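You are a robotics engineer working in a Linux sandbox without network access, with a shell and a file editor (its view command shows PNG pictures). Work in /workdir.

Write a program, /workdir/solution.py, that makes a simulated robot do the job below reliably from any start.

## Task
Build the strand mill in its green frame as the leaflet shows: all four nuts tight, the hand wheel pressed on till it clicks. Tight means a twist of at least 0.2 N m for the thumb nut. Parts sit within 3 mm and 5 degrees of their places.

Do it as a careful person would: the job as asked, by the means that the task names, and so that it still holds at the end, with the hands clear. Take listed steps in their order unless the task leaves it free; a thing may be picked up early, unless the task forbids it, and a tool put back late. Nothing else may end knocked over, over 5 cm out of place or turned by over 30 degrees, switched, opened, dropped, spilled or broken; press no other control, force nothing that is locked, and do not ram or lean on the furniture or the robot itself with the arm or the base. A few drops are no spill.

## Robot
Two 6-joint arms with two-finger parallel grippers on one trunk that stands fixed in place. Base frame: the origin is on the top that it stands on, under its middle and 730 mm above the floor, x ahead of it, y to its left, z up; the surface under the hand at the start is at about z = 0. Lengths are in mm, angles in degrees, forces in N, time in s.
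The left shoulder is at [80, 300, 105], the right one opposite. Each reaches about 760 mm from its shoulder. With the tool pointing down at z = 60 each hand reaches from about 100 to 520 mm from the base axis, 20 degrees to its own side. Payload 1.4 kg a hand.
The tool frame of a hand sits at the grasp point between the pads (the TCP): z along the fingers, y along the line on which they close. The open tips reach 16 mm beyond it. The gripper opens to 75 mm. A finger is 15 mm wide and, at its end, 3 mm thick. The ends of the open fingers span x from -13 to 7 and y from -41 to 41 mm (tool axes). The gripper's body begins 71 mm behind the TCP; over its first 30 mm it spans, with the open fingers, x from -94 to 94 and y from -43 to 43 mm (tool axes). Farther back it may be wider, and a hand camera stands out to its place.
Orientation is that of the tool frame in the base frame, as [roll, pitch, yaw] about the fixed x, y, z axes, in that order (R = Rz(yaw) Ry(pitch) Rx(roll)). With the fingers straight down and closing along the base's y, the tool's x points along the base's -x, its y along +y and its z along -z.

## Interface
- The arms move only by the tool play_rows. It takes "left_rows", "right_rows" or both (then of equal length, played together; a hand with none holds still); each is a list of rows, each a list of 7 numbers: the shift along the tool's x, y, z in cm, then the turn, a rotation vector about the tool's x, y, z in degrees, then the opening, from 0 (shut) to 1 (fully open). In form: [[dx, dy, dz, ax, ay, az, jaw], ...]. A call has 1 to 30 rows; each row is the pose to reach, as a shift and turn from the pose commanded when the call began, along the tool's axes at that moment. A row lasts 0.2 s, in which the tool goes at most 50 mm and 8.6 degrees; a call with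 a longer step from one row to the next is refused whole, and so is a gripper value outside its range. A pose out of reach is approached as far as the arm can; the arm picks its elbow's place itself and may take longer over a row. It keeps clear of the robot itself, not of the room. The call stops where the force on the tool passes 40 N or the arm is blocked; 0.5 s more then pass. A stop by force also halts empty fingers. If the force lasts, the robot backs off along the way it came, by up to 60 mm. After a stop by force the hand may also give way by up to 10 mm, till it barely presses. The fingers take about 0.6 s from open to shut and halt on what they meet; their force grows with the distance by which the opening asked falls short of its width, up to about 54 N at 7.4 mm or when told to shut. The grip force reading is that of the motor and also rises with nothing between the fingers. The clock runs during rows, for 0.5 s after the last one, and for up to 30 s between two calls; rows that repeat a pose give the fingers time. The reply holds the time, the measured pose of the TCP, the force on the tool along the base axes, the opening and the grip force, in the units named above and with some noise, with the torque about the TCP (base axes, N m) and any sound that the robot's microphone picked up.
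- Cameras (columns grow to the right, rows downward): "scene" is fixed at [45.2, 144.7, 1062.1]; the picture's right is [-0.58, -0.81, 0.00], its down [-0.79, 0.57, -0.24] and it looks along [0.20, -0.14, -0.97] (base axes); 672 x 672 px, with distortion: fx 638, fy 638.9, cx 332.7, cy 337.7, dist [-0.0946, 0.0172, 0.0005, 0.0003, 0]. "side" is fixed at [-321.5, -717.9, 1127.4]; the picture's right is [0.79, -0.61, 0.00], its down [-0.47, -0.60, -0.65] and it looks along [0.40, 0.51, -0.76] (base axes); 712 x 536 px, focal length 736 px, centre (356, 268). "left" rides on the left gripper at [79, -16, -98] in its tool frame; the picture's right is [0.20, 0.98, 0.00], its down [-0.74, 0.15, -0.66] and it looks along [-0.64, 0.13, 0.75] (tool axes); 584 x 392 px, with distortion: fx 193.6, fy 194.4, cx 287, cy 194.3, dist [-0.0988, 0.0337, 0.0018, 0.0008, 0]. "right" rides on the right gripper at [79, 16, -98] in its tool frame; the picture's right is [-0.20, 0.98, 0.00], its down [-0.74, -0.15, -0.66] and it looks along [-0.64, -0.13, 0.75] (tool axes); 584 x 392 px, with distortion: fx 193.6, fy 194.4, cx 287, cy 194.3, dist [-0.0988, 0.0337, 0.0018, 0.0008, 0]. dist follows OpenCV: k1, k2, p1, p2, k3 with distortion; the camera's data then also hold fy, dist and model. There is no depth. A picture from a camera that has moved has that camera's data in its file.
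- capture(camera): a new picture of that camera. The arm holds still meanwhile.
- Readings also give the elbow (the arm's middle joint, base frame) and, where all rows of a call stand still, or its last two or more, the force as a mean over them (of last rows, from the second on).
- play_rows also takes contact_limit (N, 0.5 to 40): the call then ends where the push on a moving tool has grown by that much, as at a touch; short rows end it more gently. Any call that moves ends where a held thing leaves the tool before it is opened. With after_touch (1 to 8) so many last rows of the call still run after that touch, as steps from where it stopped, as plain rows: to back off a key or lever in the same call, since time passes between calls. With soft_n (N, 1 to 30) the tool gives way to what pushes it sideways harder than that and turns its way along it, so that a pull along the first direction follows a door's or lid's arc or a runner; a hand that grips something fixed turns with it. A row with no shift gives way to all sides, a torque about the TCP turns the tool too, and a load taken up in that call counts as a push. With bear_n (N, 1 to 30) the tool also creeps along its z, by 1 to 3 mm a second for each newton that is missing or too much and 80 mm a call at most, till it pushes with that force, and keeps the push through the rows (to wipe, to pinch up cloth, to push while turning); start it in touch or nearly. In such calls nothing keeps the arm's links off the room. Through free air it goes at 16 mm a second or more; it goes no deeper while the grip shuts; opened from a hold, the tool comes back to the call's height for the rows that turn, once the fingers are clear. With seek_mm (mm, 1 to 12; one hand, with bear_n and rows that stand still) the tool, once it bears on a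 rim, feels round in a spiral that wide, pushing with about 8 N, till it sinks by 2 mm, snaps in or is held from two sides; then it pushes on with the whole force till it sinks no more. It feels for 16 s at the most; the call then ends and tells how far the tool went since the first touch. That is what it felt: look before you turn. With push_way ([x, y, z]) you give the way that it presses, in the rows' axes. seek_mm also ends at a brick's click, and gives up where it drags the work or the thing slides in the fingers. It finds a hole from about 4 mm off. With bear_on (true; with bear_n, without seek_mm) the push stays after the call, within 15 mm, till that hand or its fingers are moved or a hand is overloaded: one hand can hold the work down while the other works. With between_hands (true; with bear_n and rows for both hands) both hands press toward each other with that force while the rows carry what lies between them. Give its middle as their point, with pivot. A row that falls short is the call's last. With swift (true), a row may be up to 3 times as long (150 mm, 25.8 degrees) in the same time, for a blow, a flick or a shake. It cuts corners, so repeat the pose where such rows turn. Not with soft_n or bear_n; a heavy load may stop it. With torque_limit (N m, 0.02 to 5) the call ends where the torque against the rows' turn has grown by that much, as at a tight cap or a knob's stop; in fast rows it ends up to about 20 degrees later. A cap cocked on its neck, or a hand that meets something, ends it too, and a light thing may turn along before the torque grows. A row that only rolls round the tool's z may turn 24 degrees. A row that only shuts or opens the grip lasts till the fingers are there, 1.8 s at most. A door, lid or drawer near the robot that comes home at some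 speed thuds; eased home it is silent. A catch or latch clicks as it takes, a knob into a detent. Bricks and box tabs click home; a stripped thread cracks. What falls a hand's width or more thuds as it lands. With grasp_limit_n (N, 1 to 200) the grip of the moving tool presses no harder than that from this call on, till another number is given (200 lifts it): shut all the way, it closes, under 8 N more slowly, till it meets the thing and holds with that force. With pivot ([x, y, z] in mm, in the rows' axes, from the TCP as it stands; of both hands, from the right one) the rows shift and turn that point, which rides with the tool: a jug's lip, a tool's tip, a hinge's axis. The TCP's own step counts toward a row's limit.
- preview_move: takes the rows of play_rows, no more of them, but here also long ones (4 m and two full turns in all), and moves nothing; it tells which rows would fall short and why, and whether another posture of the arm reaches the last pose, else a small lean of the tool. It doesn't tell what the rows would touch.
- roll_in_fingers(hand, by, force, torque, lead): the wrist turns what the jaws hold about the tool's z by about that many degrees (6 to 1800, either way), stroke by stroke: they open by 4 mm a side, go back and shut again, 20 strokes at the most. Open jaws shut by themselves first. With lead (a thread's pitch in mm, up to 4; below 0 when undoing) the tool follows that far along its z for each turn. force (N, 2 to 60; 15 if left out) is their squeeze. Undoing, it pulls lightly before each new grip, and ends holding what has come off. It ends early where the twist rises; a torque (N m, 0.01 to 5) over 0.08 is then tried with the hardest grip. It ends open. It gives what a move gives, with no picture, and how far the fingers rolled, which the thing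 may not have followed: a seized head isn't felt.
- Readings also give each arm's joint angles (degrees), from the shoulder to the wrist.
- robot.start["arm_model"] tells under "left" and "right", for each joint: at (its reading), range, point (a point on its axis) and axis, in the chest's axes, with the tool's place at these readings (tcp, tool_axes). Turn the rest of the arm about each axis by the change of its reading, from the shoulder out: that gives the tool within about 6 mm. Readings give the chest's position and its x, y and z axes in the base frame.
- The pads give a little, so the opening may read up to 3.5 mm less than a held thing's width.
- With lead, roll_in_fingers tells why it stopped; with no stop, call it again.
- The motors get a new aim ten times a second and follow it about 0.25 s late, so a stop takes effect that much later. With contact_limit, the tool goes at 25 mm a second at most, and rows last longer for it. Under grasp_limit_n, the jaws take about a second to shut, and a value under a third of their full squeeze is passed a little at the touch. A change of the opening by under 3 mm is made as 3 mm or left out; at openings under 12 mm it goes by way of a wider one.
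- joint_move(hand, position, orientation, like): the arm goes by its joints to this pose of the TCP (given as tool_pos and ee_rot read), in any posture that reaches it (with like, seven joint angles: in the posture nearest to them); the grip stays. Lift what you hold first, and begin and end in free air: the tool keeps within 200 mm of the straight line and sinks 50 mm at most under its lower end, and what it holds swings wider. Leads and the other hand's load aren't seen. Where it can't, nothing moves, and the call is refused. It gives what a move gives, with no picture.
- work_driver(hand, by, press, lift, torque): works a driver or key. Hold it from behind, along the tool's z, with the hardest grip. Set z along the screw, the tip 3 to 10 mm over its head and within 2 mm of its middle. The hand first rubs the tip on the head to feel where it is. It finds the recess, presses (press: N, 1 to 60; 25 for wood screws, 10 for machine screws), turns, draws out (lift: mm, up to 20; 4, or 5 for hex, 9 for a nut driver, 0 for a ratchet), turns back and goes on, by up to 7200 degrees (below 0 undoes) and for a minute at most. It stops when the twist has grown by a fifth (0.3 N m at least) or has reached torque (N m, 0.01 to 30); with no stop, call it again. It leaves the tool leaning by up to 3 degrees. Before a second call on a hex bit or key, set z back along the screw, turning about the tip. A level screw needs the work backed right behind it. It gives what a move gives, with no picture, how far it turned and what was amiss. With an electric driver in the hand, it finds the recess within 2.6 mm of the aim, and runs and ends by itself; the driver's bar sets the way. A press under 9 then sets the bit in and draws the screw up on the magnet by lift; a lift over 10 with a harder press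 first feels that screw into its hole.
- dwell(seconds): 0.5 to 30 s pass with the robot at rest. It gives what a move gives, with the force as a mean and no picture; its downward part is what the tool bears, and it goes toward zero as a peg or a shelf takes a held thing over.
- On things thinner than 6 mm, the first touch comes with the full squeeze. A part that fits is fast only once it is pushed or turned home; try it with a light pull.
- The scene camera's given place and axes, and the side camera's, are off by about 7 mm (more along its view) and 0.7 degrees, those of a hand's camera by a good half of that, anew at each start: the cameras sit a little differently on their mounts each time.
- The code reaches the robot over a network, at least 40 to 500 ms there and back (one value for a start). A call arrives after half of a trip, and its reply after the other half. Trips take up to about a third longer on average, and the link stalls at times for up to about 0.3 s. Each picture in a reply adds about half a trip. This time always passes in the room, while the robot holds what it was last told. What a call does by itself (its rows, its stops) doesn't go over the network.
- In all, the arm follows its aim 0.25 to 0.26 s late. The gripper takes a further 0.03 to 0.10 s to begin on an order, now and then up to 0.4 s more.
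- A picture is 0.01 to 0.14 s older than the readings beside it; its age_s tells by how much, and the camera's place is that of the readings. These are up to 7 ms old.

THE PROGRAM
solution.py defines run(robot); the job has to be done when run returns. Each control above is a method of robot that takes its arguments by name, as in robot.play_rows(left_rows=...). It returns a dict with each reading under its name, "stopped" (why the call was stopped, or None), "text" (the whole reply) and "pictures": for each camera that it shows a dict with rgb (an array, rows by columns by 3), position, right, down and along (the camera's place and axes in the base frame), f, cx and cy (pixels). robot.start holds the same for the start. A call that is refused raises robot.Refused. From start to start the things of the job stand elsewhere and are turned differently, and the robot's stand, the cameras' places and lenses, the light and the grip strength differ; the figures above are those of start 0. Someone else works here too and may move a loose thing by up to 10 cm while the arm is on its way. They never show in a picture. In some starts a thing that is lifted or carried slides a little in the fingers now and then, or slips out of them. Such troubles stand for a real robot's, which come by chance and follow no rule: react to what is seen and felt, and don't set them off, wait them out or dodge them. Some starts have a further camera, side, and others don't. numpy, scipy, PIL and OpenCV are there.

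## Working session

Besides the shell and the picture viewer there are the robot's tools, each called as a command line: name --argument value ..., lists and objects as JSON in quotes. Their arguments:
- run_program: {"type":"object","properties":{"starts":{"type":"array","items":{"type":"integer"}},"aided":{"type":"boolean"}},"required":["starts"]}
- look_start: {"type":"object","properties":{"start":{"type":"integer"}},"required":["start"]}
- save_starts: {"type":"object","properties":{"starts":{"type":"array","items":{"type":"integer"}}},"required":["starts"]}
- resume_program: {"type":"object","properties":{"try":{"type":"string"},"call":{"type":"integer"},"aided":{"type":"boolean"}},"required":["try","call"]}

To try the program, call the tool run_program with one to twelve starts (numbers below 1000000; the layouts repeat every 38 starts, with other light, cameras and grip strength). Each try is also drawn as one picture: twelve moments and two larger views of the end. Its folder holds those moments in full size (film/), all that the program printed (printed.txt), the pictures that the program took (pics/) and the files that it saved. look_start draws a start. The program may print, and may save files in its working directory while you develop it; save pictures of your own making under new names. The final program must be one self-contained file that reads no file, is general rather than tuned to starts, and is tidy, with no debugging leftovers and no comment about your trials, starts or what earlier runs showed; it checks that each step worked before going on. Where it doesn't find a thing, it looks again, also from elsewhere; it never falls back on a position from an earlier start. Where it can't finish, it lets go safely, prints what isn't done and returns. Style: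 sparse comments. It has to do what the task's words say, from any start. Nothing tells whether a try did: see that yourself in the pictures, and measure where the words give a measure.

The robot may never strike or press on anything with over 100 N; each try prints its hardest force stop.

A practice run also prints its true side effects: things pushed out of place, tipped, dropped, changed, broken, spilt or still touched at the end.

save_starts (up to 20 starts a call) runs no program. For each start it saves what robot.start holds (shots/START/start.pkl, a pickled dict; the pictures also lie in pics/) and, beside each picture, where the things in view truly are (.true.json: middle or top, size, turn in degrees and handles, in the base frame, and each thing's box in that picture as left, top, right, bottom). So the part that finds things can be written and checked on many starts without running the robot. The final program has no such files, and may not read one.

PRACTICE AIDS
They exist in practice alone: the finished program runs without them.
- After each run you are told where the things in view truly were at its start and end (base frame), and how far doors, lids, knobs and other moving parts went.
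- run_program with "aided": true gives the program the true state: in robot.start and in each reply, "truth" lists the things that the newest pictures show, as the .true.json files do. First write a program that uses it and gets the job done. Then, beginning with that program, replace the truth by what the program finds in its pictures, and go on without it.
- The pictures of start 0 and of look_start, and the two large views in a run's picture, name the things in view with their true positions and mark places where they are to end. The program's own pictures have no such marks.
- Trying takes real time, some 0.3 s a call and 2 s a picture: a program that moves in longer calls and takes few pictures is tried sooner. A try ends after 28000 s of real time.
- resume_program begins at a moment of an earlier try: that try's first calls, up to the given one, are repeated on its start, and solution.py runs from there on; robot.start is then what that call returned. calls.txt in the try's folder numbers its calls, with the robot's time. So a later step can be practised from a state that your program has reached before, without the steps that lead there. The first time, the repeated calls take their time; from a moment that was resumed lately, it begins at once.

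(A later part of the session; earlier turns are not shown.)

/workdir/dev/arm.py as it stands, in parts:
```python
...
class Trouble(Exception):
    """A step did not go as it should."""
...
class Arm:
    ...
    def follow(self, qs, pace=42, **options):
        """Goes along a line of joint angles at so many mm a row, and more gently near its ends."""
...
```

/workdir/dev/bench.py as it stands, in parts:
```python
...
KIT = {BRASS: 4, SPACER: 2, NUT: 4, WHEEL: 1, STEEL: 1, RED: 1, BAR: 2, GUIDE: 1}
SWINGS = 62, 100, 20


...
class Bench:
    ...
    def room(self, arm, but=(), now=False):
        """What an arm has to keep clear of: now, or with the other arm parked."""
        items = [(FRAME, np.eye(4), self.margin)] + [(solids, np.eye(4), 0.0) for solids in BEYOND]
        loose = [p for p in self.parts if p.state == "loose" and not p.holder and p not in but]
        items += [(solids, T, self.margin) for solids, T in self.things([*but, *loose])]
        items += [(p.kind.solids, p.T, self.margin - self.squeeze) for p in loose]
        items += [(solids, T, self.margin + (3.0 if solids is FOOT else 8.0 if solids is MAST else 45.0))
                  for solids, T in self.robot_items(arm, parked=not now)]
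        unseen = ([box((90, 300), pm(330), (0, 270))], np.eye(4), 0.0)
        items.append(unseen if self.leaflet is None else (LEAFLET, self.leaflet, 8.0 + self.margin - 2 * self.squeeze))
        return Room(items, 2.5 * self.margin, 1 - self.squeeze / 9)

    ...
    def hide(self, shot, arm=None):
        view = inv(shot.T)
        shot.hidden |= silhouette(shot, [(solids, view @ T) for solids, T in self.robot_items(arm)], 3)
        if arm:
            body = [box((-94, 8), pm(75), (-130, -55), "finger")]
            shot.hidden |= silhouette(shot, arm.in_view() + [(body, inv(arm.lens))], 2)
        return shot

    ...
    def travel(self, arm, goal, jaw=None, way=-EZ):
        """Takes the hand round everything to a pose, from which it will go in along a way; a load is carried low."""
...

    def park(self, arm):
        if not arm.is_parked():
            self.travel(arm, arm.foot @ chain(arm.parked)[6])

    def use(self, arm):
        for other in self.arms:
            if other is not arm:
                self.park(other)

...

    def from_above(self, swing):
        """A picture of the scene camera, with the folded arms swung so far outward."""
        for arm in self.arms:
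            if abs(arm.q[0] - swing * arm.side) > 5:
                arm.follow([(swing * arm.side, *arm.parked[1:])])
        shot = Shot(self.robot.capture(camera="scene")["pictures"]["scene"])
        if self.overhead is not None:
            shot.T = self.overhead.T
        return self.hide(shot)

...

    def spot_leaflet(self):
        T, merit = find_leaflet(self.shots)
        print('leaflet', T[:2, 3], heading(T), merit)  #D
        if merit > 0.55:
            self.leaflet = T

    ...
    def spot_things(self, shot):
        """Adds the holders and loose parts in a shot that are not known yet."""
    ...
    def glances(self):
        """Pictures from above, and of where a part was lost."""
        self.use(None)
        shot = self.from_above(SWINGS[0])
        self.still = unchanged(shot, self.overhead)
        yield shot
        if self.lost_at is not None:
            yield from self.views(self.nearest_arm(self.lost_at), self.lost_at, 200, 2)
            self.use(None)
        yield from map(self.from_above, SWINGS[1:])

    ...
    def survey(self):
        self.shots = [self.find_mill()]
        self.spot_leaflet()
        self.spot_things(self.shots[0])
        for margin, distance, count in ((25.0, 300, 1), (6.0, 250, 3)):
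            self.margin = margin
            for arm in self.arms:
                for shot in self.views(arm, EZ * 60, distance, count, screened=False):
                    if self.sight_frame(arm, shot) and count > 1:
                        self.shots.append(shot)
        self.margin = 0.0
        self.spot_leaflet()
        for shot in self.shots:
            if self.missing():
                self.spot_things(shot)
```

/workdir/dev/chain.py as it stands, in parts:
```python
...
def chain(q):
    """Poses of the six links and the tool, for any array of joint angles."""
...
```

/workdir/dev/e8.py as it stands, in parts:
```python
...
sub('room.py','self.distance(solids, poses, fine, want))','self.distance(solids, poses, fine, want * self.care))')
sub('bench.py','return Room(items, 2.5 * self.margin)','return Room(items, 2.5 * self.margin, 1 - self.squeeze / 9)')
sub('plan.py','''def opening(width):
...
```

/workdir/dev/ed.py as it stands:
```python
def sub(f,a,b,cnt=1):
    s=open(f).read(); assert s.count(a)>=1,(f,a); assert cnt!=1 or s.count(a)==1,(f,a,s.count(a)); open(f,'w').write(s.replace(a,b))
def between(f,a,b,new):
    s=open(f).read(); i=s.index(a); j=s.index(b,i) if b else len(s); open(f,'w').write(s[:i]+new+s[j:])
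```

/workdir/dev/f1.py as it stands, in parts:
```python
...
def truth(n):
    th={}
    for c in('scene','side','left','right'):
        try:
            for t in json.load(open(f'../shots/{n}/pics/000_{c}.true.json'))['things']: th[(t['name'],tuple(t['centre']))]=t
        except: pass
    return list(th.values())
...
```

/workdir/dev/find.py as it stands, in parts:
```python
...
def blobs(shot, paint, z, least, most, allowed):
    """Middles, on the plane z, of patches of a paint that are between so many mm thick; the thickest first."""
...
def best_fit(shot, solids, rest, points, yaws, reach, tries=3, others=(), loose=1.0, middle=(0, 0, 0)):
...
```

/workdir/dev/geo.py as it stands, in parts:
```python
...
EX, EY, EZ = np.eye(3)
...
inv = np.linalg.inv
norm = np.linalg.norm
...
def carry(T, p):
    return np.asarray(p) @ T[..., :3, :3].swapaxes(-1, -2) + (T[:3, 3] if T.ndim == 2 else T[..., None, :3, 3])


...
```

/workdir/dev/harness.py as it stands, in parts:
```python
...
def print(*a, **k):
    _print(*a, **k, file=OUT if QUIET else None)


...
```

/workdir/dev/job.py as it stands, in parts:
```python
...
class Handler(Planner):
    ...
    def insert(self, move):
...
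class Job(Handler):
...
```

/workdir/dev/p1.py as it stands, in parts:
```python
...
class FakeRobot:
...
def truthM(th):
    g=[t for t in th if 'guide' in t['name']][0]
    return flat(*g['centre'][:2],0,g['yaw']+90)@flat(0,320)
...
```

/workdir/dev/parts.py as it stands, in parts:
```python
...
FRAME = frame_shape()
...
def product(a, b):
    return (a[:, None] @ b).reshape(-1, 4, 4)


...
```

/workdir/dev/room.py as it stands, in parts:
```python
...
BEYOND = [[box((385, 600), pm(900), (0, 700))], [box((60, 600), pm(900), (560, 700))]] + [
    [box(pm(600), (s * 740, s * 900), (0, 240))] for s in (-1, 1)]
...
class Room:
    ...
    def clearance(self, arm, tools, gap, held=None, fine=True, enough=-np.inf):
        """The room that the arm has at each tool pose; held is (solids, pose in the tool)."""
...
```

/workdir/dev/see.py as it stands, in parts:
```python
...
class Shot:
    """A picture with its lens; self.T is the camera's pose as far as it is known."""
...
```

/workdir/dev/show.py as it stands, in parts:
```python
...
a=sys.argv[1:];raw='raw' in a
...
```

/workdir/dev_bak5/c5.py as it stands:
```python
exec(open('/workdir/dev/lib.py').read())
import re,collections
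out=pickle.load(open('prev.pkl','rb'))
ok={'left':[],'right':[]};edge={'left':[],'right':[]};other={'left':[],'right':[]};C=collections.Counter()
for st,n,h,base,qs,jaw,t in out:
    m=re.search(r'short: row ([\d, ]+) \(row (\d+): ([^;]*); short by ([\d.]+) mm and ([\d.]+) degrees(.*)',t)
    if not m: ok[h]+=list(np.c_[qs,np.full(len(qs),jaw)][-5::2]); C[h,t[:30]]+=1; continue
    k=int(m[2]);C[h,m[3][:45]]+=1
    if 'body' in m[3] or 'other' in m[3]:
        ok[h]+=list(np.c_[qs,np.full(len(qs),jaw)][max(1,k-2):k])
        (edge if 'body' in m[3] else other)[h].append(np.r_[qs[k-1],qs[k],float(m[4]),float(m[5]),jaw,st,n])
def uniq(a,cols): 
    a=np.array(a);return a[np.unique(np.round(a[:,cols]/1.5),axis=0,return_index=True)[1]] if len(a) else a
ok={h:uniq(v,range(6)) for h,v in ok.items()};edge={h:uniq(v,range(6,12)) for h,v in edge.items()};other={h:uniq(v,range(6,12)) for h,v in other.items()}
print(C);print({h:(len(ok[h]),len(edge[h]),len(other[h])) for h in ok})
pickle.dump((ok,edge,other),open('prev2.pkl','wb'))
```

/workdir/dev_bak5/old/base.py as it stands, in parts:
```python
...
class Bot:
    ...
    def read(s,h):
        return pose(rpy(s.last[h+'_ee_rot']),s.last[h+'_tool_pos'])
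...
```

```bash
cd /workdir/dev; cat c5.py; cat chain.py; cat lib.py dbg.py | head -120; cat x1.py
```

```text
exec(open('p1.py').read().split("if __name__")[0])
for n in sorted(f2.R):
    r=FakeRobot();r.start=pickle.load(open(f'../shots/{n}/start.pkl','rb'))
    with contextlib.redirect_stdout(io.StringIO()):b=Job(r)
    th=f2.truth(n);Mt=truthM(th)
    shot=b.hide(Shot(r.start['pictures']['scene']))
    points = blobs(shot, "green", 30, 12, 90, lambda p: 0 < p[0] < 650 and abs(p[1]) < 450)
    fit = best_fit(shot, FRAME, np.eye(4), points[:6], range(-90, 91, 10), 50, loose=3)
    print(n,'mill',Mt[:2,3].round(),round(heading(Mt)),'feet',[(inv(Mt)@a.base)[:2,3].round().tolist() for a in b.arms],'tcp',[a.read[:3,3].round().tolist() for a in b.arms], 'fit',fit and ('%.2f'%fit.score,(fit.place[:2,3]-Mt[:2,3]).round().tolist(),round(heading(fit.place)-heading(Mt))))

# ---------------------------------------------------------------- the arm's geometry, from the foot of its first axis

LINKS = ((0, 0, 0), (20, 0, 105), (0, 0, 264), (245.05, 0, 59.9), (0, 0, -74), (0, 0, 0))
AXES = (2, 1, 1, 1, 0, 2)
FLANGE = pose((-44, 0, -166.3), DOWN)
LOWEST = np.array([-140, -55, -62, -178, -88, -118])
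HIGHEST = np.array([140, 118, 85, -2, 88, 118])
STIFFNESS = np.array([2.5, 3.5, 3.5, 0.22, 0.165, 0.165])  # N m a degree
MASSES = ((1, (0, 0, 132), 1.4), (2, (122, 0, 30), 1.0), (3, (0, 0, -37), 0.45), (4, (0, 0, -20), 0.4),
          (5, (0, 0, -66), 0.7))


def chain(q):
    """Poses of the six links and the tool, for any array of joint angles."""
    q = np.radians(q)
    T, out = np.eye(4), []
    for j, (link, axis) in enumerate(zip(LINKS, AXES)):
        step = np.tile(pose(link), q.shape[:-1] + (1, 1))
        a, b = (axis + 1) % 3, (axis + 2) % 3
        step[..., a, a] = step[..., b, b] = np.cos(q[..., j])
        step[..., b, a] = np.sin(q[..., j])
        step[..., a, b] = -step[..., b, a]
        T = T @ step
        out.append(T)
    return np.stack(out + [T @ FLANGE], -3)


def joints(T):
    """Joint angles for any array of tool poses; beyond reach the elbow's angle is out of its range."""
    wrist = T @ inv(FLANGE)
    x, y, z = (wrist[..., k, 3] for k in range(3))
    swing = np.arctan2(y, x)
    c, s = np.cos(swing)[..., None], np.sin(swing)[..., None]
    ahead, side = c * wrist[..., 0, :3] + s * wrist[..., 1, :3], c * wrist[..., 1, :3] - s * wrist[..., 0, :3]
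    pitch = np.arctan2(ahead[..., 2], wrist[..., 2, 2])
    pitch = np.where(pitch > 2, pitch - 2 * np.pi, pitch)
    r = np.hypot(x, y) - LINKS[4][2] * np.sin(pitch) - LINKS[1][0]
    h = z - LINKS[4][2] * np.cos(pitch) - LINKS[1][2]
    upper, fore = LINKS[2][2], norm(LINKS[3])
    bend = np.arccos(np.clip((r * r + h * h - upper ** 2 - fore ** 2) / (2 * upper * fore), -1, 1))
    shoulder = np.arctan2(r, h) - np.arctan2(fore * np.sin(bend), upper + fore * np.cos(bend))
    elbow = bend - np.arctan2(LINKS[3][0], LINKS[3][2])
    return np.degrees(np.stack([swing, shoulder, elbow, pitch - shoulder - elbow, -np.arcsin(np.clip(side[..., 2], -1, 1)),
                                np.arctan2(side[..., 0], side[..., 1])], -1))


def leeway(q):
    return np.minimum(q - LOWEST, HIGHEST - q).min(-1)


def levers(q, way):
    """Torque on each joint, in N m, for each newton that the hand pushes along a way (in the foot's axes)."""
    links = chain(q)
    axes = np.stack([links[..., j, :3, axis] for j, axis in enumerate(AXES)], -2)
    return np.cross(axes, links[..., 6:, :3, 3] - links[..., :6, :3, 3]) @ way / 1000


def gravity(q, load):
    """Torque of the arm's weight and its load on each joint, in N m."""
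    links = chain(q)
    torque = np.zeros(np.shape(q))
    for link, at, mass in MASSES + ((6, (0, 0, 0), load),):
        centre = links[..., link, :3, :] @ (*at, 1)
        for j in range(min(link + 1, 6)):
            moment = np.cross(centre - links[..., j, :3, 3], -0.00981 * mass * EZ)
            torque[..., j] += (moment * links[..., j, :3, AXES[j]]).sum(-1)
    return torque


def finger_shape(side):
    levels = [[(6.3, 0, 16.6), (-6.4, 0, 16.6), (5.3, 3.4, 16.6), (-5.4, 3.4, 16.6)]]
    for z, front, back, ridge, thick in ((-3, 8.2, -27, 0.8, 9.5), (-25, 4.2, -46.5, 3.9, 15.7),
                                         (-52, 4.7, -75, 2.6, 28.4), (-66, 4.7, -90, 2.6, 32)):
        y = 0.063 * (15 - z)
        levels.append([(front, y, z), (back, y, z), (ridge, thick, z), (back + 3, y + 3, z)])
    return [Solid(np.array(a + b) * (1, side, 1), "finger") for a, b in zip(levels, levels[1:])]


FINGERS = {side: finger_shape(side) for side in (-1, 1)}
PALM = [box((-94, 5), pm(45), (-101, -65), "finger")]
WRIST = [prism(ring(-44, 0, 31, 8), -135, -101, "finger"), box((-15, 80), pm(14), (-134, -114), "finger"),
         box((70, 100), pm(30), (-124, -88), "finger")]
SIGHT_LINE = [Solid([(x, y, z) for x, w, z in ((75, 16, -92), (20, 3, -10), (19, 3, -12)) for y in pm(w)], "finger")]
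LIMBS = ([prism(ring(5, 0, 50, 8), 0, 140, "finger")],
         [box(pm(34), pm(42), (-30, 298), "finger")],
         [box((-35, 90), pm(45), (-35, 95), "finger"), box((90, 280), pm(36), (25, 95), "finger")],
         [box((-35, 92), pm(36), (-108, 0), "finger")],
         [box(pm(34), pm(34), (-40, 34), "finger")])
FOOT = [box(pm(38), pm(102), (0, 12), "finger"), box(pm(40), pm(42), (0, 70), "finger")]
MAST = [prism(ring(0, 0, 50, 12), 0, 65, "finger"), prism(ring(0, 0, 36, 8), 65, 120, "finger"),
        Solid([(x + dx, y, z) for x, y in ring(0, 0, 28, 8) for dx, z in ((5, 100), (-160, 560))], "finger")]


def hand_scene(T, gap):
    return [(FINGERS[side], T @ pose(EY * side * gap / 2)) for side in (-1, 1)] + [(PALM, T)]
for _f in ['geo','see','parts','chain','room','find','arm','bench','plan','job','harness','dbg']:
    exec(compile(open(f'/workdir/dev/{_f}.py').read(),_f,'exec'))
import pickle,glob,json,sys,time
from mont import mont,label
np.set_printoptions(precision=2,suppress=True,linewidth=200)
class Run:
    def __init__(s,run,st=''):
        s.dir=sorted(glob.glob(f'/workdir/runs/{int(run):03d}_start{st}' if st!='' else f'/workdir/runs/{int(run):03d}_*')+glob.glob(f'/workdir/runs/{int(run):03d}_start{st}_*'))[0]
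        log,s.notes,s.check=pickle.load(open(s.dir+'/log.pkl','rb'))
        s.log={n:(name,k,r) for n,name,k,r in log}
    def pic(s,n,cam=None):
        ps=s.log[n][2]['pictures'];p=ps[cam] if cam else list(ps.values())[0]
        return dict(p,rgb=cv2.imdecode(p['rgb'],cv2.IMREAD_UNCHANGED))
    def pics(s,a=1,b=1e9): return [n for n,(name,k,r) in s.log.items() if r['pictures'] and a<=n<=b]
    def job(s,n): return thaw(s.check[n][1])
    def draw(s,n,sc=1,crop=None,tags=None,centre=None,dots=True):
        im=cv2.resize(s.pic(n)['rgb'][...,::-1],None,fx=sc,fy=sc,interpolation=cv2.INTER_CUBIC);allp=[];names=[]
        last={}
        for m,tag,uv,tr,ms,T in s.notes:
            if m==n and (tags is None or any(t in tag for t in tags)): last[tag]=uv,tr,ms
        for tag,(uv,tr,ms) in last.items():
            if 'frame' not in tag or len(last)==1: allp.append(uv)
            names.append(tag)
            for p,t,m in zip((uv+.5)*sc-.5,tr,ms):
                col=(255,0,0) if t<.03 else (0,0,255) if abs(m)>1 else (0,255,255)
                if dots:cv2.circle(im,tuple(int(x) for x in p*16),9,col,-1,cv2.LINE_AA,4)
        if crop:
            w,h=(crop,crop) if np.isscalar(crop) else crop
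            if centre is not None:c=np.array(centre)*sc
            elif allp:p=np.vstack(allp);c=(p.min(0)+p.max(0))/2*sc
            else:c=np.array(im.shape[1::-1])/2
            x=int(np.clip(c[0]-w//2,0,max(0,im.shape[1]-w)));y=int(np.clip(c[1]-h//2,0,max(0,im.shape[0]-h)))
            im=im[y:y+h,x:x+w]
        return label(im,f'{n} '+','.join(names))
def readT(r,h):
    return pose(r[h+'_tool_pos'],Rotation.from_euler('xyz',r[h+'_ee_rot'],degrees=True).as_matrix())
def draw(shot,raw,items,sc=2,crop=None,tag=''):
    im=cv2.resize(raw[...,::-1],None,fx=sc,fy=sc,interpolation=cv2.INTER_CUBIC)
    allp=[]
    for o,T in items:
        uv=shot.pixels(carry(T,o.points));allp.append(uv)
        tr=getattr(o,'trust',np.ones(len(uv)));ms=o.miss(shot,T) if hasattr(o,'found') else 0*tr
        for p,t,m in zip((uv+.5)*sc-.5,tr,ms):
            col=(255,0,0) if t<.03 else (0,0,255) if abs(m)>1 else (0,255,255)
            cv2.circle(im,tuple(int(x) for x in p*16),10,col,-1,cv2.LINE_AA,4)
    if crop:
        p=np.vstack(allp);c=((p.min(0)+p.max(0))/2*sc).astype(int) if len(p) else shot.size*sc//2
        x=int(np.clip(c[0]-crop//2,0,max(0,im.shape[1]-crop)));y=int(np.clip(c[1]-crop//2,0,max(0,im.shape[0]-crop)))
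        im=im[y:y+crop,x:x+crop]
    return label(im,tag)
def experiment(job):
    try:
        if not RESUME:
            job.survey()
            mark(job,'surveyed')
        job.build()
    except Trouble as t:
        say('GAVE UP',t)
    finally:
        say('done',sum(s.done for st in job.steps for s in st),'of 16')
    job.stand_down()
```

```bash
cd /workdir/dev; cat p1.py | head -60; python3 c5.py 2>&1 | head -40
```

```text
exec(open('/workdir/dev/lib.py').read())
import f2,io,contextlib
class FakeRobot:
    def preview_move(s,**k):return {'text':''}
KN={'brass':BRASS,'spacer':SPACER,'steel':STEEL,'red':RED,'clamp':BAR,'nut':NUT,'wheel':WHEEL,'guide':GUIDE}
def truthM(th):
    g=[t for t in th if 'guide' in t['name']][0]
    return flat(*g['centre'][:2],0,g['yaw']+90)@flat(0,320)
def true_parts(th,Mt):
    out=[]
    for x in th:
        k=[v for n,v in KN.items() if n in x['name']]
        if not k:continue
        k=k[0];c=carry(inv(Mt),np.array(x['centre']));yaw=x['yaw']+90-heading(Mt)
        if k in(STEEL,RED):T=pose((c[0],335,25))
        elif k is WHEEL:T=flat(c[0],c[1],25)
        else:T=flat(*c,yaw)@pose(R=rot(OVER if x['tilt']>120 else UPRIGHT))
        out.append(Part(k,T))
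    return out
def fake(n):
    r=FakeRobot();r.start=pickle.load(open(f'../shots/{n}/start.pkl','rb'))
    with contextlib.redirect_stdout(io.StringIO()):b=Job(r)
    th=f2.truth(n);Mt=truthM(th);b.margin=0
    for a in b.arms:a.origin=inv(Mt)@a.base;a.q=a.parked
    b.parts=true_parts(th,Mt);b.leaflet=f2.R[n][2] if n!=6 else flat(160,0)
    b.holders={HOLDERS[0]:flat(-50,335),HOLDERS[1]:flat(0,-320),HOLDERS[2]:flat(30,-185)}
    return b
if __name__=='__main__':
  for n in map(int,sys.argv[1:]) if sys.argv[1:] else f2.R:
    b=fake(n);o=[];t=time.time()
    for step in b.steps:
        for _ in range(10):
            empty=[s for s in step if not s.part]
            if not empty:break
            parts=[p for p in b.parts if p.state=='loose' and p.kind is step[0].kind]
            if not parts:o.append('none');break
            m=b.plan(parts,empty)
            if m.cost==np.inf:o.append(step[0].kind.name[:3]+':----');break
            o.append('%s%s:%s%.0f'%('' if m.seat else '>',m.part.kind.name[:3],m.arm.name[0].upper(),m.cost)+('/%d'%m.fall if m.fall else ''))
            m.part.T=m.rest
            if m.seat:m.seat.part=m.part;m.part.state='placed'
    print(n,*o,'%.0fs'%(time.time()-t),flush=True)
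0 mill [335. -90.] 0 feet [[-275.0, 390.0], [-275.0, -210.0]] tcp [[399.0, 297.0, 126.0], [398.0, -297.0, 131.0]] fit ('0.84', [-5.0, -3.0], 0)
1 mill [335.  10.] 0 feet [[-275.0, 290.0], [-275.0, -310.0]] tcp [[399.0, 297.0, 126.0], [398.0, -298.0, 131.0]] fit ('0.83', [-10.0, 13.0], 1)
2 mill [335. -90.] 0 feet [[-275.0, 390.0], [-275.0, -210.0]] tcp [[400.0, 297.0, 119.0], [398.0, -298.0, 131.0]] fit ('0.92', [8.0, 16.0], 1)
3 mill [385. 123.] -45 feet [[-355.0, -105.0], [69.0, -529.0]] tcp [[400.0, 297.0, 116.0], [307.0, -298.0, 130.0]] fit ('0.85', [18.0, -6.0], 0)
4 mill [335. 110.] 0 feet [[-275.0, 190.0], [-275.0, -410.0]] tcp [[399.0, 297.0, 135.0], [397.0, -298.0, 130.0]] fit ('0.79', [-3.0, 31.0], 1)
5 mill [335.  60.] 0 feet [[-275.0, 240.0], [-275.0, -360.0]] tcp [[399.0, 298.0, 125.0], [399.0, -298.0, 131.0]] fit ('0.88', [5.0, 4.0], 0)
6 mill [335. 110.] 0 feet [[-275.0, 190.0], [-275.0, -410.0]] tcp [[398.0, 297.0, 132.0], [398.0, -298.0, 131.0]] fit ('0.79', [14.0, 1.0], 0)
7 mill [335.  60.] 0 feet [[-275.0, 240.0], [-275.0, -360.0]] tcp [[399.0, 297.0, 133.0], [397.0, -298.0, 132.0]] fit ('0.93', [11.0, -5.0], 0)
8 mill [335.  10.] 0 feet [[-275.0, 290.0], [-275.0, -310.0]] tcp [[399.0, 298.0, 126.0], [398.0, -298.0, 131.0]] fit ('0.85', [6.0, -14.0], -1)
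9 mill [335. 110.] 0 feet [[-275.0, 190.0], [-275.0, -410.0]] tcp [[400.0, 297.0, 114.0], [398.0, -297.0, 131.0]] fit ('0.86', [-10.0, -8.0], 0)
10 mill [335. -90.] 0 feet [[-275.0, 390.0], [-275.0, -210.0]] tcp [[399.0, 298.0, 132.0], [399.0, -298.0, 131.0]] fit ('0.85', [10.0, 6.0], 0)
11 mill [335. -90.] 0 feet [[-275.0, 390.0], [-275.0, -210.0]] tcp [[398.0, 297.0, 133.0], [397.0, -297.0, 132.0]] fit ('0.93', [10.0, -7.0], 0)
12 mill [335.  10.] 0 feet [[-275.0, 290.0], [-275.0, -310.0]] tcp [[398.0, 298.0, 132.0], [400.0, -297.0, 131.0]] fit ('0.89', [11.0, 1.0], 0)
13 mill [335. -40.] 0 feet [[-275.0, 340.0], [-275.0, -260.0]] tcp [[397.0, 297.0, 133.0], [399.0, -298.0, 131.0]] fit ('0.83', [9.0, -14.0], 0)
14 mill [335. 110.] 0 feet [[-275.0, 190.0], [-275.0, -410.0]] tcp [[398.0, 297.0, 134.0], [398.0, -298.0, 131.0]] fit ('0.87', [-2.0, -2.0], 0)
15 mill [285. 160.] 0 feet [[-225.0, 140.0], [-225.0, -460.0]] tcp [[399.0, 297.0, 132.0], [398.0, -297.0, 131.0]] fit ('0.94', [3.0, 16.0], 0)
17 mill [335.  10.] 0 feet [[-275.0, 290.0], [-275.0, -310.0]] tcp [[397.0, 297.0, 130.0], [400.0, -298.0, 130.0]] fit ('0.90', [-28.0, -6.0], 1)
18 mill [335.  10.] 0 feet [[-275.0, 290.0], [-275.0, -310.0]] tcp [[398.0, 297.0, 134.0], [397.0, -298.0, 132.0]] fit ('0.87', [14.0, -15.0], 0)
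19 mill [285. 110.] 0 feet [[-225.0, 190.0], [-225.0, -410.0]] tcp [[399.0, 298.0, 119.0], [398.0, -297.0, 131.0]] fit ('0.81', [-25.0, -3.0], 0)
20 mill [335. -90.] 0 feet [[-275.0, 390.0], [-275.0, -210.0]] tcp [[396.0, 297.0, 132.0], [400.0, -298.0, 131.0]] fit ('0.87', [10.0, 3.0], -1)
21 mill [285. 160.] 0 feet [[-225.0, 140.0], [-225.0, -460.0]] tcp [[307.0, 298.0, 132.0], [398.0, -298.0, 131.0]] fit ('0.85', [-9.0, 12.0], 1)
22 mill [335. 110.] 0 feet [[-275.0, 190.0], [-275.0, -410.0]] tcp [[398.0, 297.0, 125.0], [399.0, -297.0, 131.0]] fit ('0.91', [-9.0, -5.0], 0)
23 mill [335. 110.] 0 feet [[-275.0, 190.0], [-275.0, -410.0]] tcp [[400.0, 297.0, 110.0], [397.0, -298.0, 132.0]] fit ('0.88', [13.0, 11.0], 0)
24 mill [335.  10.] 0 feet [[-275.0, 290.0], [-275.0, -310.0]] tcp [[398.0, 297.0, 135.0], [397.0, -298.0, 132.0]] fit ('0.89', [-3.0, 9.0], 0)
25 mill [335. 110.] 0 feet [[-275.0, 190.0], [-275.0, -410.0]] tcp [[400.0, 298.0, 112.0], [399.0, -297.0, 131.0]] fit ('0.87', [12.0, 5.0], 0)
26 mill [335.  10.] 0 feet [[-275.0, 290.0], [-275.0, -310.0]] tcp [[398.0, 297.0, 135.0], [399.0, -298.0, 131.0]] fit ('0.94', [7.0, 4.0], 0)
27 mill [385. 123.] -45 feet [[-355.0, -105.0], [69.0, -529.0]] tcp [[400.0, 297.0, 119.0], [307.0, -299.0, 131.0]] fit ('0.86', [8.0, 15.0], 0)
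28 mill [335.  10.] 0 feet [[-275.0, 290.0], [-275.0, -310.0]] tcp [[399.0, 297.0, 132.0], [398.0, -297.0, 131.0]] fit ('0.81', [-4.0, -5.0], 0)
29 mill [335.  10.] 0 feet [[-275.0, 290.0], [-275.0, -310.0]] tcp [[400.0, 297.0, 115.0], [400.0, -297.0, 131.0]] fit ('0.85', [10.0, -9.0], 0)
30 mill [285.  60.] 0 feet [[-225.0, 240.0], [-225.0, -360.0]] tcp [[400.0, 297.0, 110.0], [398.0, -297.0, 131.0]] fit ('0.92', [4.0, -4.0], 0)
31 mill [335.  10.] 0 feet [[-275.0, 290.0], [-275.0, -310.0]] tcp [[399.0, 298.0, 132.0], [398.0, -298.0, 131.0]] fit ('0.85', [-1.0, -8.0], -1)
32 mill [335. -90.] 0 feet [[-275.0, 390.0], [-275.0, -210.0]] tcp [[399.0, 297.0, 124.0], [400.0, -297.0, 131.0]] fit ('0.85', [4.0, 18.0], 1)
33 mill [335. 110.] 0 feet [[-275.0, 190.0], [-275.0, -410.0]] tcp [[398.0, 297.0, 133.0], [399.0, -297.0, 131.0]] fit ('0.88', [1.0, -5.0], 0)
34 mill [335.  60.] 0 feet [[-275.0, 240.0], [-275.0, -360.0]] tcp [[398.0, 297.0, 132.0], [399.0, -298.0, 131.0]] fit ('0.83', [-2.0, -10.0], 0)
35 mill [335. -90.] 0 feet [[-275.0, 390.0], [-275.0, -210.0]] tcp [[398.0, 297.0, 130.0], [400.0, -298.0, 131.0]] fit ('0.89', [17.0, -8.0], 0)
36 mill [335.  10.] 0 feet [[-275.0, 290.0], [-275.0, -310.0]] tcp [[397.0, 297.0, 133.0], [398.0, -298.0, 131.0]] fit ('0.89', [13.0, -8.0], 0)
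37 mill [335.  10.] 0 feet [[-275.0, 290.0], [-275.0, -310.0]] tcp [[399.0, 298.0, 119.0], [398.0, -297.0, 131.0]] fit ('0.79', [4.0, 13.0], 0)
38 mill [335. -90.] 0 feet [[-275.0, 390.0], [-275.0, -210.0]] tcp [[399.0, 298.0, 126.0], [399.0, -297.0, 131.0]] fit ('0.95', [1.0, -2.0], 0)
54 mill [385. 123.] -45 feet [[-355.0, -105.0], [69.0, -529.0]] tcp [[398.0, 297.0, 130.0], [308.0, -298.0, 295.0]] fit ('0.52', [-11.0, -6.0], 0)
```

```bash
cd /workdir/dev; cp -r /workdir/dev /workdir/dev_bak6; cat ed.py; cat > /tmp/e1.py <<'EOF'
import sys; sys.path.insert(0,'/workdir/dev')
from ed import *
sub('bench.py','''[(solids, np.eye(4), 0.0) for solids in BEYOND]''','''[(solids, np.eye(4), self.margin) for solids in BEYOND]''')
sub('bench.py','''    def park(self, arm):
''','''    def folded(self, arm, swings):
        """A folded posture, swung outward by one of these angles and drawn back till it has room."""
        room = self.room(arm)
        for back, swing in itertools.product(range(0, 31, 10), swings):
            q = np.array([swing * arm.side, -5 - back, -25 + back / 2, -19, 0, 0])
            if room.clearance(arm, arm.foot @ chain(q)[6], 75, None, False)[0] > 16:
                return q
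        return arm.parked

    def park(self, arm):
''')
between('bench.py','    def from_above(self, swing):','    def spot_leaflet(self):','''    def from_above(self, swing=None):
        """A picture of the scene camera, with the arms parked, or folded at another swing."""
        for arm in self.arms:
            q = arm.parked if swing is None else self.folded(arm, [swing])
            if np.abs(arm.q - q).max() > 10:
                self.travel(arm, arm.foot @ chain(q)[6])
        shot = Shot(self.robot.capture(camera="scene")["pictures"]["scene"])
        shot.T = self.overhead.T
        return self.hide(shot)

    def find_mill(self, reply):
        """Takes the mill's axes from the frame, if the scene camera shows it."""
        shot, base = Shot(reply["pictures"]["scene"]), self.arms[0].origin @ inv(self.arms[0].base)
        shot.T = base @ shot.T
        points = blobs(self.hide(shot), "green", 30, 12, 90, lambda p: norm((p - carry(base, EX * 325))[:2]) < 450)
        fit = best_fit(shot, FRAME, np.eye(4), points[:6], range(-90, 91, 10), 50, loose=3)
        if fit and fit.score > 0.35:
            for arm in self.arms:
                arm.origin = inv(fit.place) @ arm.origin
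            shot.T, self.overhead = inv(fit.T), shot

    def clear_view(self):
        """Finds the mill, and parks the arms where they have room and hide little."""
        self.find_mill(self.robot.start)
        for arm in self.arms:
            back = min(range(0, 60, 5), key=lambda d: abs(chain(arm.q - (0, d, 0, 0, 0, 0))[6, 2, 3] - 340))
            arm.follow([arm.q - (0, back, 0, 0, 0, 0)])
        for swing in (0, 20, -20):
            if self.overhead is None:
                for arm in self.arms:
                    arm.follow([(swing * arm.side, *arm.q[1:])])
                self.find_mill(self.robot.capture(camera="scene"))
        if self.overhead is None:
            raise Trouble("the green frame is not to be seen")
        for arm in self.arms:
            arm.parked = self.folded(arm, (62, 80, 100))
        self.use(None)
        self.find_mill(self.robot.capture(camera="scene"))

''')
sub('bench.py','''        self.use(None)
        shot = self.from_above(SWINGS[0])
''','''        shot = self.from_above()
''')
sub('bench.py','''            self.use(None)
        yield from map(self.from_above, SWINGS[1:])''','''        yield from map(self.from_above, (100, 20))''')
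sub('bench.py','''SWINGS = 62, 100, 20
''','')
sub('bench.py','''        self.shots = [self.find_mill()]
        self.spot_leaflet()
        self.spot_things(self.shots[0])''','''        self.clear_view()
        self.shots = [self.overhead]
        self.spot_leaflet()
        self.spot_things(self.overhead)''')
EOF
python3 /tmp/e1.py; grep -n "SWINGS\|find_mill" *.py | grep -v "^c[0-9]\|^f[0-9]" | head
```

```text
def sub(f,a,b,cnt=1):
    s=open(f).read(); assert s.count(a)>=1,(f,a); assert cnt!=1 or s.count(a)==1,(f,a,s.count(a)); open(f,'w').write(s.replace(a,b))
def between(f,a,b,new):
    s=open(f).read(); i=s.index(a); j=s.index(b,i) if b else len(s); open(f,'w').write(s[:i]+new+s[j:])
bench.py:213:    def find_mill(self, reply):
bench.py:226:        self.find_mill(self.robot.start)
bench.py:234:                self.find_mill(self.robot.capture(camera="scene"))
bench.py:240:        self.find_mill(self.robot.capture(camera="scene"))
e1.py:97:        shot = self.from_above(SWINGS[0])
e1.py:103:        yield from map(self.from_above, SWINGS[1:])
x5.py:2:    job.find_mill()
```

```bash
cd /workdir/dev; cat > c6.py <<'EOF'
exec(open('p1.py').read().split("if __name__")[0])
for n in (0,3,4,15,21,27,30,54):
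    r=FakeRobot();r.start=pickle.load(open(f'../shots/{n}/start.pkl','rb'))
    with contextlib.redirect_stdout(io.StringIO()):b=Job(r)
    b.find_mill(r.start)
    th=f2.truth(n);Mt=truthM(th)
    print(n,[(a.origin@inv(a.base)@Mt)[:2,3].round().tolist() for a in b.arms][0],[[b.folded(a,s).round().tolist()[:3] for s in ((62,80,100),[100],[20])] for a in b.arms])
EOF
python3 c6.py; cat harness.py; cat show.py; sed -n 1,200p see.py
```

```text
0 [5.0, 3.0] [[[62.0, -5.0, -25.0], [100.0, -5.0, -25.0], [20.0, -15.0, -20.0]], [[-62.0, -5.0, -25.0], [-100.0, -5.0, -25.0], [-20.0, -15.0, -20.0]]]
3 [-17.0, -8.0] [[[62.0, -5.0, -25.0], [100.0, -5.0, -25.0], [20.0, -5.0, -25.0]], [[-62.0, -5.0, -25.0], [-62.0, -5.0, -25.0], [-62.0, -5.0, -25.0]]]
4 [2.0, -31.0] [[[62.0, -5.0, -25.0], [100.0, -5.0, -25.0], [20.0, -15.0, -20.0]], [[-62.0, -5.0, -25.0], [-100.0, -5.0, -25.0], [-20.0, -15.0, -20.0]]]
15 [-3.0, -16.0] [[[62.0, -5.0, -25.0], [100.0, -5.0, -25.0], [20.0, -25.0, -15.0]], [[-62.0, -5.0, -25.0], [-100.0, -5.0, -25.0], [-20.0, -25.0, -15.0]]]
21 [9.0, -12.0] [[[62.0, -5.0, -25.0], [100.0, -5.0, -25.0], [20.0, -25.0, -15.0]], [[-62.0, -5.0, -25.0], [-100.0, -5.0, -25.0], [-20.0, -25.0, -15.0]]]
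27 [5.0, -17.0] [[[62.0, -5.0, -25.0], [100.0, -5.0, -25.0], [20.0, -5.0, -25.0]], [[-62.0, -5.0, -25.0], [-62.0, -5.0, -25.0], [-62.0, -5.0, -25.0]]]
30 [-4.0, 4.0] [[[62.0, -5.0, -25.0], [100.0, -5.0, -25.0], [20.0, -25.0, -15.0]], [[-62.0, -5.0, -25.0], [-100.0, -5.0, -25.0], [-20.0, -25.0, -15.0]]]
54 [4.0, 12.0] [[[62.0, -5.0, -25.0], [100.0, -5.0, -25.0], [20.0, -5.0, -25.0]], [[-62.0, -5.0, -25.0], [-62.0, -5.0, -25.0], [-62.0, -5.0, -25.0]]]

# ================================================================ DEV HARNESS
import pickle, io, time, traceback, base64, zlib
np.set_printoptions(precision=2, suppress=True, linewidth=200)
LOG, NOTES = [], []
INJECT = []


def _named():
    out = {}
    for n, v in globals().items():
        if isinstance(v, (Kind, type)) and getattr(v, '__module__', None) == Kind.__module__ or n in ('FRAME', 'CRADLE', 'RACK', 'STAND', 'LEAFLET'):
            out[n] = v
        if isinstance(v, Kind):
            out[n + '.solids'] = v.solids
    for k, h in enumerate(HOLDERS):
        out['H%d' % k] = h
    return out


def freeze(obj):
    names = {id(v): n for n, v in _named().items()}
    class P(pickle.Pickler):
        def persistent_id(s, o):
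            if isinstance(o, Logged): return 'robot'
            if isinstance(o, Shot) and o is not getattr(obj, 'overhead', None): return 'none'
            if isinstance(o, Shot): return ('shot', cv2.imencode('.jpg', np.uint8(np.clip(o.rgb * 128, 0, 255)), [cv2.IMWRITE_JPEG_QUALITY, 93])[1], np.packbits(o.hidden), {k: v for k, v in o.__dict__.items() if k in ('T', 'focal', 'centre', 'dist', 'size')})
            return names.get(id(o))
    f = io.BytesIO(); P(f).dump(obj); return zlib.compress(f.getvalue(), 1)


def thaw(data, robot=None):
    names = _named(); names['robot'] = robot; names['none'] = None
    class U(pickle.Unpickler):
        def persistent_load(s, n):
            if isinstance(n, str): return names[n]
            o = Shot.__new__(Shot); o.__dict__.update(n[3]); o.rgb = np.float32(cv2.imdecode(n[1], -1)) / 128
            o.hidden = np.unpackbits(n[2])[:o.rgb[..., 0].size].reshape(o.rgb.shape[:2]) > 0
            return o
    return U(io.BytesIO(zlib.decompress(data) if data[:1] == b'x' else data)).load()


class Logged:
    def __init__(s, robot, first=0):
        s.r, s.start, s.Refused, s.n = robot, robot.start, robot.Refused, first
        LOG.append((first, 'start', {}, s.slim(robot.start)))

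    def slim(s, r):
        r = dict(r)
        r['pictures'] = {c: dict(p, rgb=cv2.imencode('.png', np.asarray(p['rgb']))[1]) for c, p in r['pictures'].items()}
        return r

    def inject(s, k):
        key = [a for a in k if a.endswith('_rows')][0]
        rows = np.array(k[key])
        if rows[-1, 6] > 0 or 'torque_limit' in k or np.abs(rows[:, :6]).max() < 0.8: return
        if INJECT[0] >= len(rows):
            INJECT[0] -= len(rows); return
        at = INJECT.pop(0); keep = INJECT[:]; INJECT.clear()
        gap = [l[3] for l in LOG if key[:-5] + '_finger_gap' in l[3]][-1][key[:-5] + '_finger_gap']
        rows = np.vstack([rows, [rows[-1]] * 3])[:min(at + 3, 27)]; at = len(rows) - 3
        rows[at:, 6] = min(1, (gap + 9) / 75)
        rows = np.vstack([rows, [rows[-1]] * 3])
        s.play_rows(**{key: rows.tolist()})
        r = s.play_rows(**{key: [[0] * 7] * 3})
        say('injected slip', s.n, 'gap', r[key[:-5] + '_finger_gap'], r[key[:-5] + '_tool_pos'])
        INJECT[:] = keep
        return dict(r, stopped='injected: the held thing left the tool')

    def __getattr__(s, name):
        def call(**k):
            if name == 'play_rows' and INJECT:
                r = s.inject(k)
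                if r: return r
            s.n += 1
            r = getattr(s.r, name)(**k)
            LOG.append((s.n, name, k, s.slim(r)))
            if r.get('stopped'): (print if 'torque_limit' in k else say)('!stopped', s.n, r['stopped'][:100])
            if r.get('heard'): say('!sound', s.n, r['heard'])
            return r
        return call


CHECK = {}


def mark(job, tag):
    CHECK[job.robot.n] = tag, freeze(job)
    print('#', job.robot.n, tag, 't=%.0f' % max(a.reply['time_s'] for a in job.arms))


def NOTE(tag, shot, fit):
    o = fit.outline
    if len(o.points) and hasattr(o, 'trust'):
        NOTES.append((getattr(shot, 'n', LOG[-1][0]), tag, shot.pixels(carry(fit.T, o.points)).astype(np.float32), o.trust.astype(np.float16), o.miss(shot, fit.T).astype(np.float16), fit.T))


def TRUE(job, arm, name, near, shoot=True):
    """true pose of the named thing nearest to a mill point, in mill axes"""
    if shoot: arm.look()
    ts = LOG[-1][3].get('truth') or []
    for r in [LOG[-1][3]] + [l[3] for l in LOG]:
        for t in r.get('truth') or []:
            if 'frame' in t['name']: job.__dict__.setdefault('_frame', t)
    best = None
    F = job.__dict__.get('_F')
    if F is None: return None
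    for t in ts:
        if name in t['name']:
            p = carry(inv(F), t['centre'])
            if best is None or norm(p - near) < norm(best[0] - near): best = p, t['yaw'], t['tilt'], {k: v for k, v in t.items() if k not in ('name', 'centre', 'size', 'yaw', 'tilt', 'foot_top_z', 'box')}
    return best


_run = globals().get('run')


_print = print
OUT = io.StringIO()


def print(*a, **k):
    _print(*a, **k, file=OUT if QUIET else None)


QUIET = False


def say(*a):
    print('>>', *a)
    if QUIET: _print(*a)


def run(robot):
    global QUIET
    QUIET = True
    t0 = time.process_time()
    robot = Logged(robot, RESUME[0] if RESUME else 0)
    try:
        if RESUME:
            job = thaw(zlib.decompress(base64.b64decode(RESUME[1])), robot)
            experiment(job)
        elif 'experiment' in globals():
            experiment(Job(robot))
        else:
            _run(robot)
    except Exception:
        print(traceback.format_exc()); say(robot.n, traceback.format_exc()[-260:])
    say('calls', robot.n, 'cpu %.0f' % (time.process_time() - t0))
    open('out.txt', 'w').write(OUT.getvalue())
    pickle.dump((LOG, NOTES, CHECK), open('log.pkl', 'wb'))
"""show.py run start cols scale crop(WxH|0) n1 n2 | a-b ... [raw]"""
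exec(open('/workdir/dev/lib.py').read())
a=sys.argv[1:];raw='raw' in a
if raw:a.remove('raw')
R=Run(a[0],a[1]);ns=[]
for x in a[5:]:
    ns+=R.pics(*map(int,x.split('-'))) if '-' in x else [int(x)]
crop=None if a[4]=='0' else tuple(map(int,a[4].split('x'))) if 'x' in a[4] else int(a[4])
mont([R.draw(n,float(a[3]),crop,dots=not raw) for n in ns],int(a[2]));print(ns)

# ---------------------------------------------------------------- pictures

PAINTS = ("green", "brass", "black", "steel", "red", "blue", "brown", "wood", "finger")


def likeness(rgb):
    """How much each colour (scaled so that the table is 1) looks like each paint."""
    logs = np.log(rgb + 0.04)
    u, v = logs[..., 0] - logs[..., 1], logs[..., 2] - logs[..., 1]
    light, strength, hue = rgb.mean(-1), np.hypot(u, v), np.degrees(np.arctan2(-v, u))

    def tint(middle, width, faint, full):
        return ramp(strength, faint, full) * ramp(np.abs((hue - middle + 180) % 360 - 180), width + 5, width - 5)

    grey = ramp(np.hypot(u, v - 0.03), 0.3, 0.15)
    dark = grey * ramp(light, 0.62, 0.42)
    brass = np.maximum(tint(80, 20, 0.25, 0.5), tint(90, 16, 0.13, 0.2) * ramp(light, 1.02, 1.12))
    return np.stack([tint(160, 38, 0.11, 0.22), brass, dark, grey * ramp(light, 0.15, 0.3),
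                     tint(8, 18, 0.3, 0.55), tint(-120, 28, 0.18, 0.35), tint(40, 14, 0.15, 0.28),
                     tint(59, 16, 0.13, 0.24), dark], -1)


def edge_field(image):
    """The direction of the edge at each pixel as a doubled angle, with a strength of up to 1."""
    down, across = np.gradient(np.log(cv2.GaussianBlur(image, (0, 0), 0.9) + 0.1), axis=(0, 1))
    field = (across + 1j * down) ** 2
    field /= np.abs(field) + 0.02 ** 2
    return np.dstack([field.real, field.imag]).astype(np.float32)


class Shot:
    """A picture with its lens; self.T is the camera's pose as far as it is known."""

    def __init__(self, picture):
        axes = np.column_stack([picture[k] for k in ("right", "down", "along")])
        u, _, vt = np.linalg.svd(axes)
        self.T = pose(picture["position"], u @ vt)
        self.focal = np.array([picture["f"], picture.get("fy", picture["f"])])
        self.centre = np.array([picture["cx"], picture["cy"]]) - 0.5
        self.dist = np.array(picture.get("dist", np.zeros(5)), float)
        rgb = np.asarray(picture["rgb"], np.float32)
        self.size = np.array(rgb.shape[1::-1])
        some = rgb[::4, ::4].reshape(-1, 3) + 1
        pale = some[some.min(1) > 0.7 * some.max(1)]
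        pale = pale[pale[:, 1] >= 0.55 * np.percentile(pale[:, 1], 90)]
        self.rgb = rgb / np.median(pale, axis=0)
        self.hidden = np.zeros(rgb.shape[:2], bool)

    @cached_property
    def masks(self):
        return dict(zip(PAINTS, likeness(cv2.GaussianBlur(self.rgb, (0, 0), 0.6)).astype(np.float32).transpose(2, 0, 1)))

    @cached_property
    def edges(self):
        return edge_field(self.rgb.mean(2))

    def pixels(self, p):
        """Pixels of points given in the camera's axes."""
        xy = p[..., :2] / np.maximum(p[..., 2:], 1e-3)
        xy = xy * np.minimum(1, 2.2 / np.maximum(norm(xy, axis=-1, keepdims=True), 1e-9))
        x, y = xy[..., 0], xy[..., 1]
        k1, k2, p1, p2, k3 = self.dist
        r = x * x + y * y
        bent = np.stack([x * k + 2 * p1 * x * y + p2 * (r + 2 * x * x),
                         y * k + p1 * (r + 2 * y * y) + 2 * p2 * x * y], -1)
        return bent * self.focal + self.centre

    def project(self, p):
        return self.pixels(carry(inv(self.T), p))

    def rays(self, uv):
        """Unit rays, in the camera's axes, through pixels."""
        uv = np.asarray(uv, float)
        ray = np.concatenate([(uv - self.centre) / self.focal, np.ones_like(uv[..., :1])], -1)
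        for _ in range(12):
            ray[..., :2] += 0.8 * (uv - self.pixels(ray)) / self.focal
        return unit(ray)

    def on_plane(self, uv, z):
        ray = self.rays(uv) @ self.T[:3, :3].T
        return self.T[:3, 3] + ray * (z - self.T[2, 3]) / np.minimum(ray[..., 2:], -1e-3)

    def shows(self, uv, margin=3):
        return ((uv >= margin) & (uv <= self.size - 1 - margin)).all(-1)

    def colours(self, uv, image=None):
        uv = np.asarray(uv, np.float32)
        image = self.rgb if image is None else image
        if not uv.size:
            return np.zeros(uv.shape[:-1] + image.shape[2:])
        grid = uv.reshape(len(uv), -1, 2)
        out = cv2.remap(image, grid[..., 0], grid[..., 1], cv2.INTER_CUBIC, borderMode=cv2.BORDER_REPLICATE)
        return np.maximum(out, 0).reshape(uv.shape[:-1] + image.shape[2:])


def cast(scene, rays):
    """Depth, normal, paint and item that unit rays meet in a scene of (solids, pose in the camera)."""
    depth, normal = np.full(len(rays), np.inf), np.zeros((len(rays), 3))
    paint, item = np.full(len(rays), -1), np.full(len(rays), -1)
    for i, (solids, T) in enumerate(scene):
        eye, local = inv(T)[:3, 3], rays @ T[:3, :3]
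        for solid in solids:
            to = solid.middle - eye
            near = np.flatnonzero(to @ to - (local @ to) ** 2 < solid.radius ** 2)
            if len(near):
                t, n = solid.hit(eye, local[near])
                closer = t < depth[near]
                k = near[closer]
                depth[k], normal[k] = t[closer], n[closer] @ T[:3, :3].T
                paint[k], item[k] = PAINTS.index(solid.paint), i
    return depth, normal, paint, item


class Outline:
    """Points along the edges of one item of a scene that a shot should show."""

    def __init__(self, shot, scene, index, spacing=2.5):
        solids, T = scene[index]
        eye = inv(T)[:3, 3]
        parts = [(s, s.bevel, 1) for s in solids] + [(c, 0.0, -1) for s in solids for c in s.cuts]
        a, b, n, m = np.concatenate([s.edges for s, _, _ in parts]).transpose(1, 0, 2)
        bevel, sign, source = np.concatenate([[(r, g, i)] * len(s.edges) for i, (s, r, g) in enumerate(parts)]).T
        facing_n, facing_m = ((eye - a) * n).sum(1) > 0, ((eye - a) * m).sum(1) > 0
        rim, sharp = facing_n != facing_m, (n * m).sum(1) < 0.8
        wanted = np.where(sign > 0, rim | sharp & facing_n, sharp)
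        length = norm(b - a, axis=1) * shot.focal[0] / np.maximum(norm((a + b) / 2 - eye, axis=1), 30)
        count = np.ceil(length / spacing).astype(int) * wanted
        e = np.repeat(np.arange(len(a)), count)
        share = (np.arange(len(e)) - (np.cumsum(count) - count)[e] + 0.5) / count[e]
        p, along = a[e] + (b - a)[e] * share[:, None], unit(b - a)[e]
        seen = shot.shows(shot.pixels(carry(T, p))) & (carry(T, p)[:, 2] > 12)
        e, p, along = e[seen], p[seen], along[seen]
        across = unit(np.cross(along, p - eye))
        across *= np.where((across * (n + m)[e]).sum(1) < 0, -1, 1)[:, None]
        far = norm(p - eye, axis=1)
        pixel = (far / shot.focal[0])[:, None]
        rays = np.concatenate([unit(carry(T, p + across * d)) for d in (-0.003, 0.003, -2 * pixel, 2 * pixel)])
        depth, normal, paint, item = (x.reshape(4, len(p), *x.shape[1:]) for x in cast(scene, rays))
        depth = np.minimum(depth, 1e4)
        real = (np.abs(depth[:2].min(0) - far) < 0.5) & (
            (np.abs(depth[0] - depth[1]) > 1) | ((normal[0] * normal[1]).sum(1) < 0.8) | (paint[0] != paint[1]))
        real &= (paint[0] == paint[2]) & (paint[1] == paint[3])
        inset = bevel[e] * rim[e] * sharp[e] * (np.abs((across * n[e]).sum(1)) + np.abs((across * m[e]).sum(1)) - 1)
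        self.points = (p - across * np.maximum(inset, 0)[:, None])[real]
        self.along, self.across, self.paints = along[real], across[real], paint[:2, real].T
        self.weight = np.minimum(1, length[e] / count[e] / spacing * 1.3)[real]
        self.edge, self.share, self.source = e[real], share[seen][real], source[e][real].astype(int)
        self.rim = (np.abs(depth[0] - depth[1]) > 1)[real]

    def match(self, shot, T, reach):
        """Looks across each point, so many pixels either way, for the edge in the picture."""
        uv = shot.pixels(carry(T, self.points))
        tangent = unit(shot.pixels(carry(T, self.points + 0.05 * self.along)) - uv)
        normal = tangent[:, ::-1] * (1, -1)
        normal *= np.sign(((shot.pixels(carry(T, self.points + 0.05 * self.across)) - uv) * normal).sum(1))[:, None]
        steps = np.arange(-2 * reach - 4, 2 * reach + 5) / 2
        line = uv[:, None] + steps[:, None] * normal[:, None]
        strip = sum(shot.colours(line + k * tangent[:, None]) for k in (-0.8, 0, 0.8)) / 3
        light = strip ** 2.2
        slope = norm(light[:, 4:-2] - light[:, 2:-4], axis=2)
        like = likeness(strip)
        rows = np.arange(len(uv))
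        sides = []
        for side, part in enumerate((np.s_[:-8], np.s_[8:])):
            own, other = self.paints[:, side], self.paints[:, 1 - side]
            sides.append(np.where((own >= 0)[:, None], like[rows, part, own], 1 - 0.7 * like[rows, part, other]))
        left, mid, right = slope[:, :-2], slope[:, 1:-1], slope[:, 2:]
        contrast = norm(strip[:, 5:-3] - strip[:, 3:-5], axis=2) / (0.25 + strip[:, 4:-4].mean(2))
        score = ((mid >= left) & (mid > right)) * np.sqrt(contrast) * sides[0] * sides[1]
        score *= np.exp(-(steps[4:-4] / reach) ** 2) * shot.shows(line[:, 4:-4])
        k = score.argmax(1)
        left, mid, right = left[rows, k], mid[rows, k], right[rows, k]
        offset = steps[4:-4][k] + np.clip(0.25 * (left - right) / np.minimum(left - 2 * mid + right, -1e-6), -0.25, 0.25)
        self.found, self.normal = uv + offset[:, None] * normal, normal
        fitting = (sides[0] * sides[1])[rows, k]
        bare = (self.paints.min(1) < 0) & (self.paints.max(1) == PAINTS.index("steel"))
        fitting = np.where(bare, np.minimum(1, 2.5 * fitting), fitting)
        self.trust = ramp(contrast[rows, k], 0.04, np.where(bare, 0.17, 0.25)) * fitting * (score[rows, k] > 0)
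        self.trust *= self.weight * np.where(self.paints[:, 0] == self.paints[:, 1], 0.3, 1)

    def miss(self, shot, T):
        return ((shot.pixels(carry(T, self.points)) - self.found) * self.normal).sum(1)

    def slopes(self, shot, T):
        """How the misses change with a twist of the item."""
        p = carry(T, self.points)
        uv = shot.pixels(p)
        grad = np.stack([((shot.pixels(p + 0.01 * d) - uv) * self.normal).sum(1) / 0.01 for d in T[:3, :3].T], 1)
        return np.c_[grad, np.radians(np.cross(self.points, grad))]


def adjoint(T):
    """Maps a twist in T's axes to the axes that T is given in."""
    R = T[:3, :3]
    return np.block([[R, np.radians(np.cross(T[:3, 3], R.T).T)], [np.zeros((3, 3)), R]])


def spread(mm, degrees):
```

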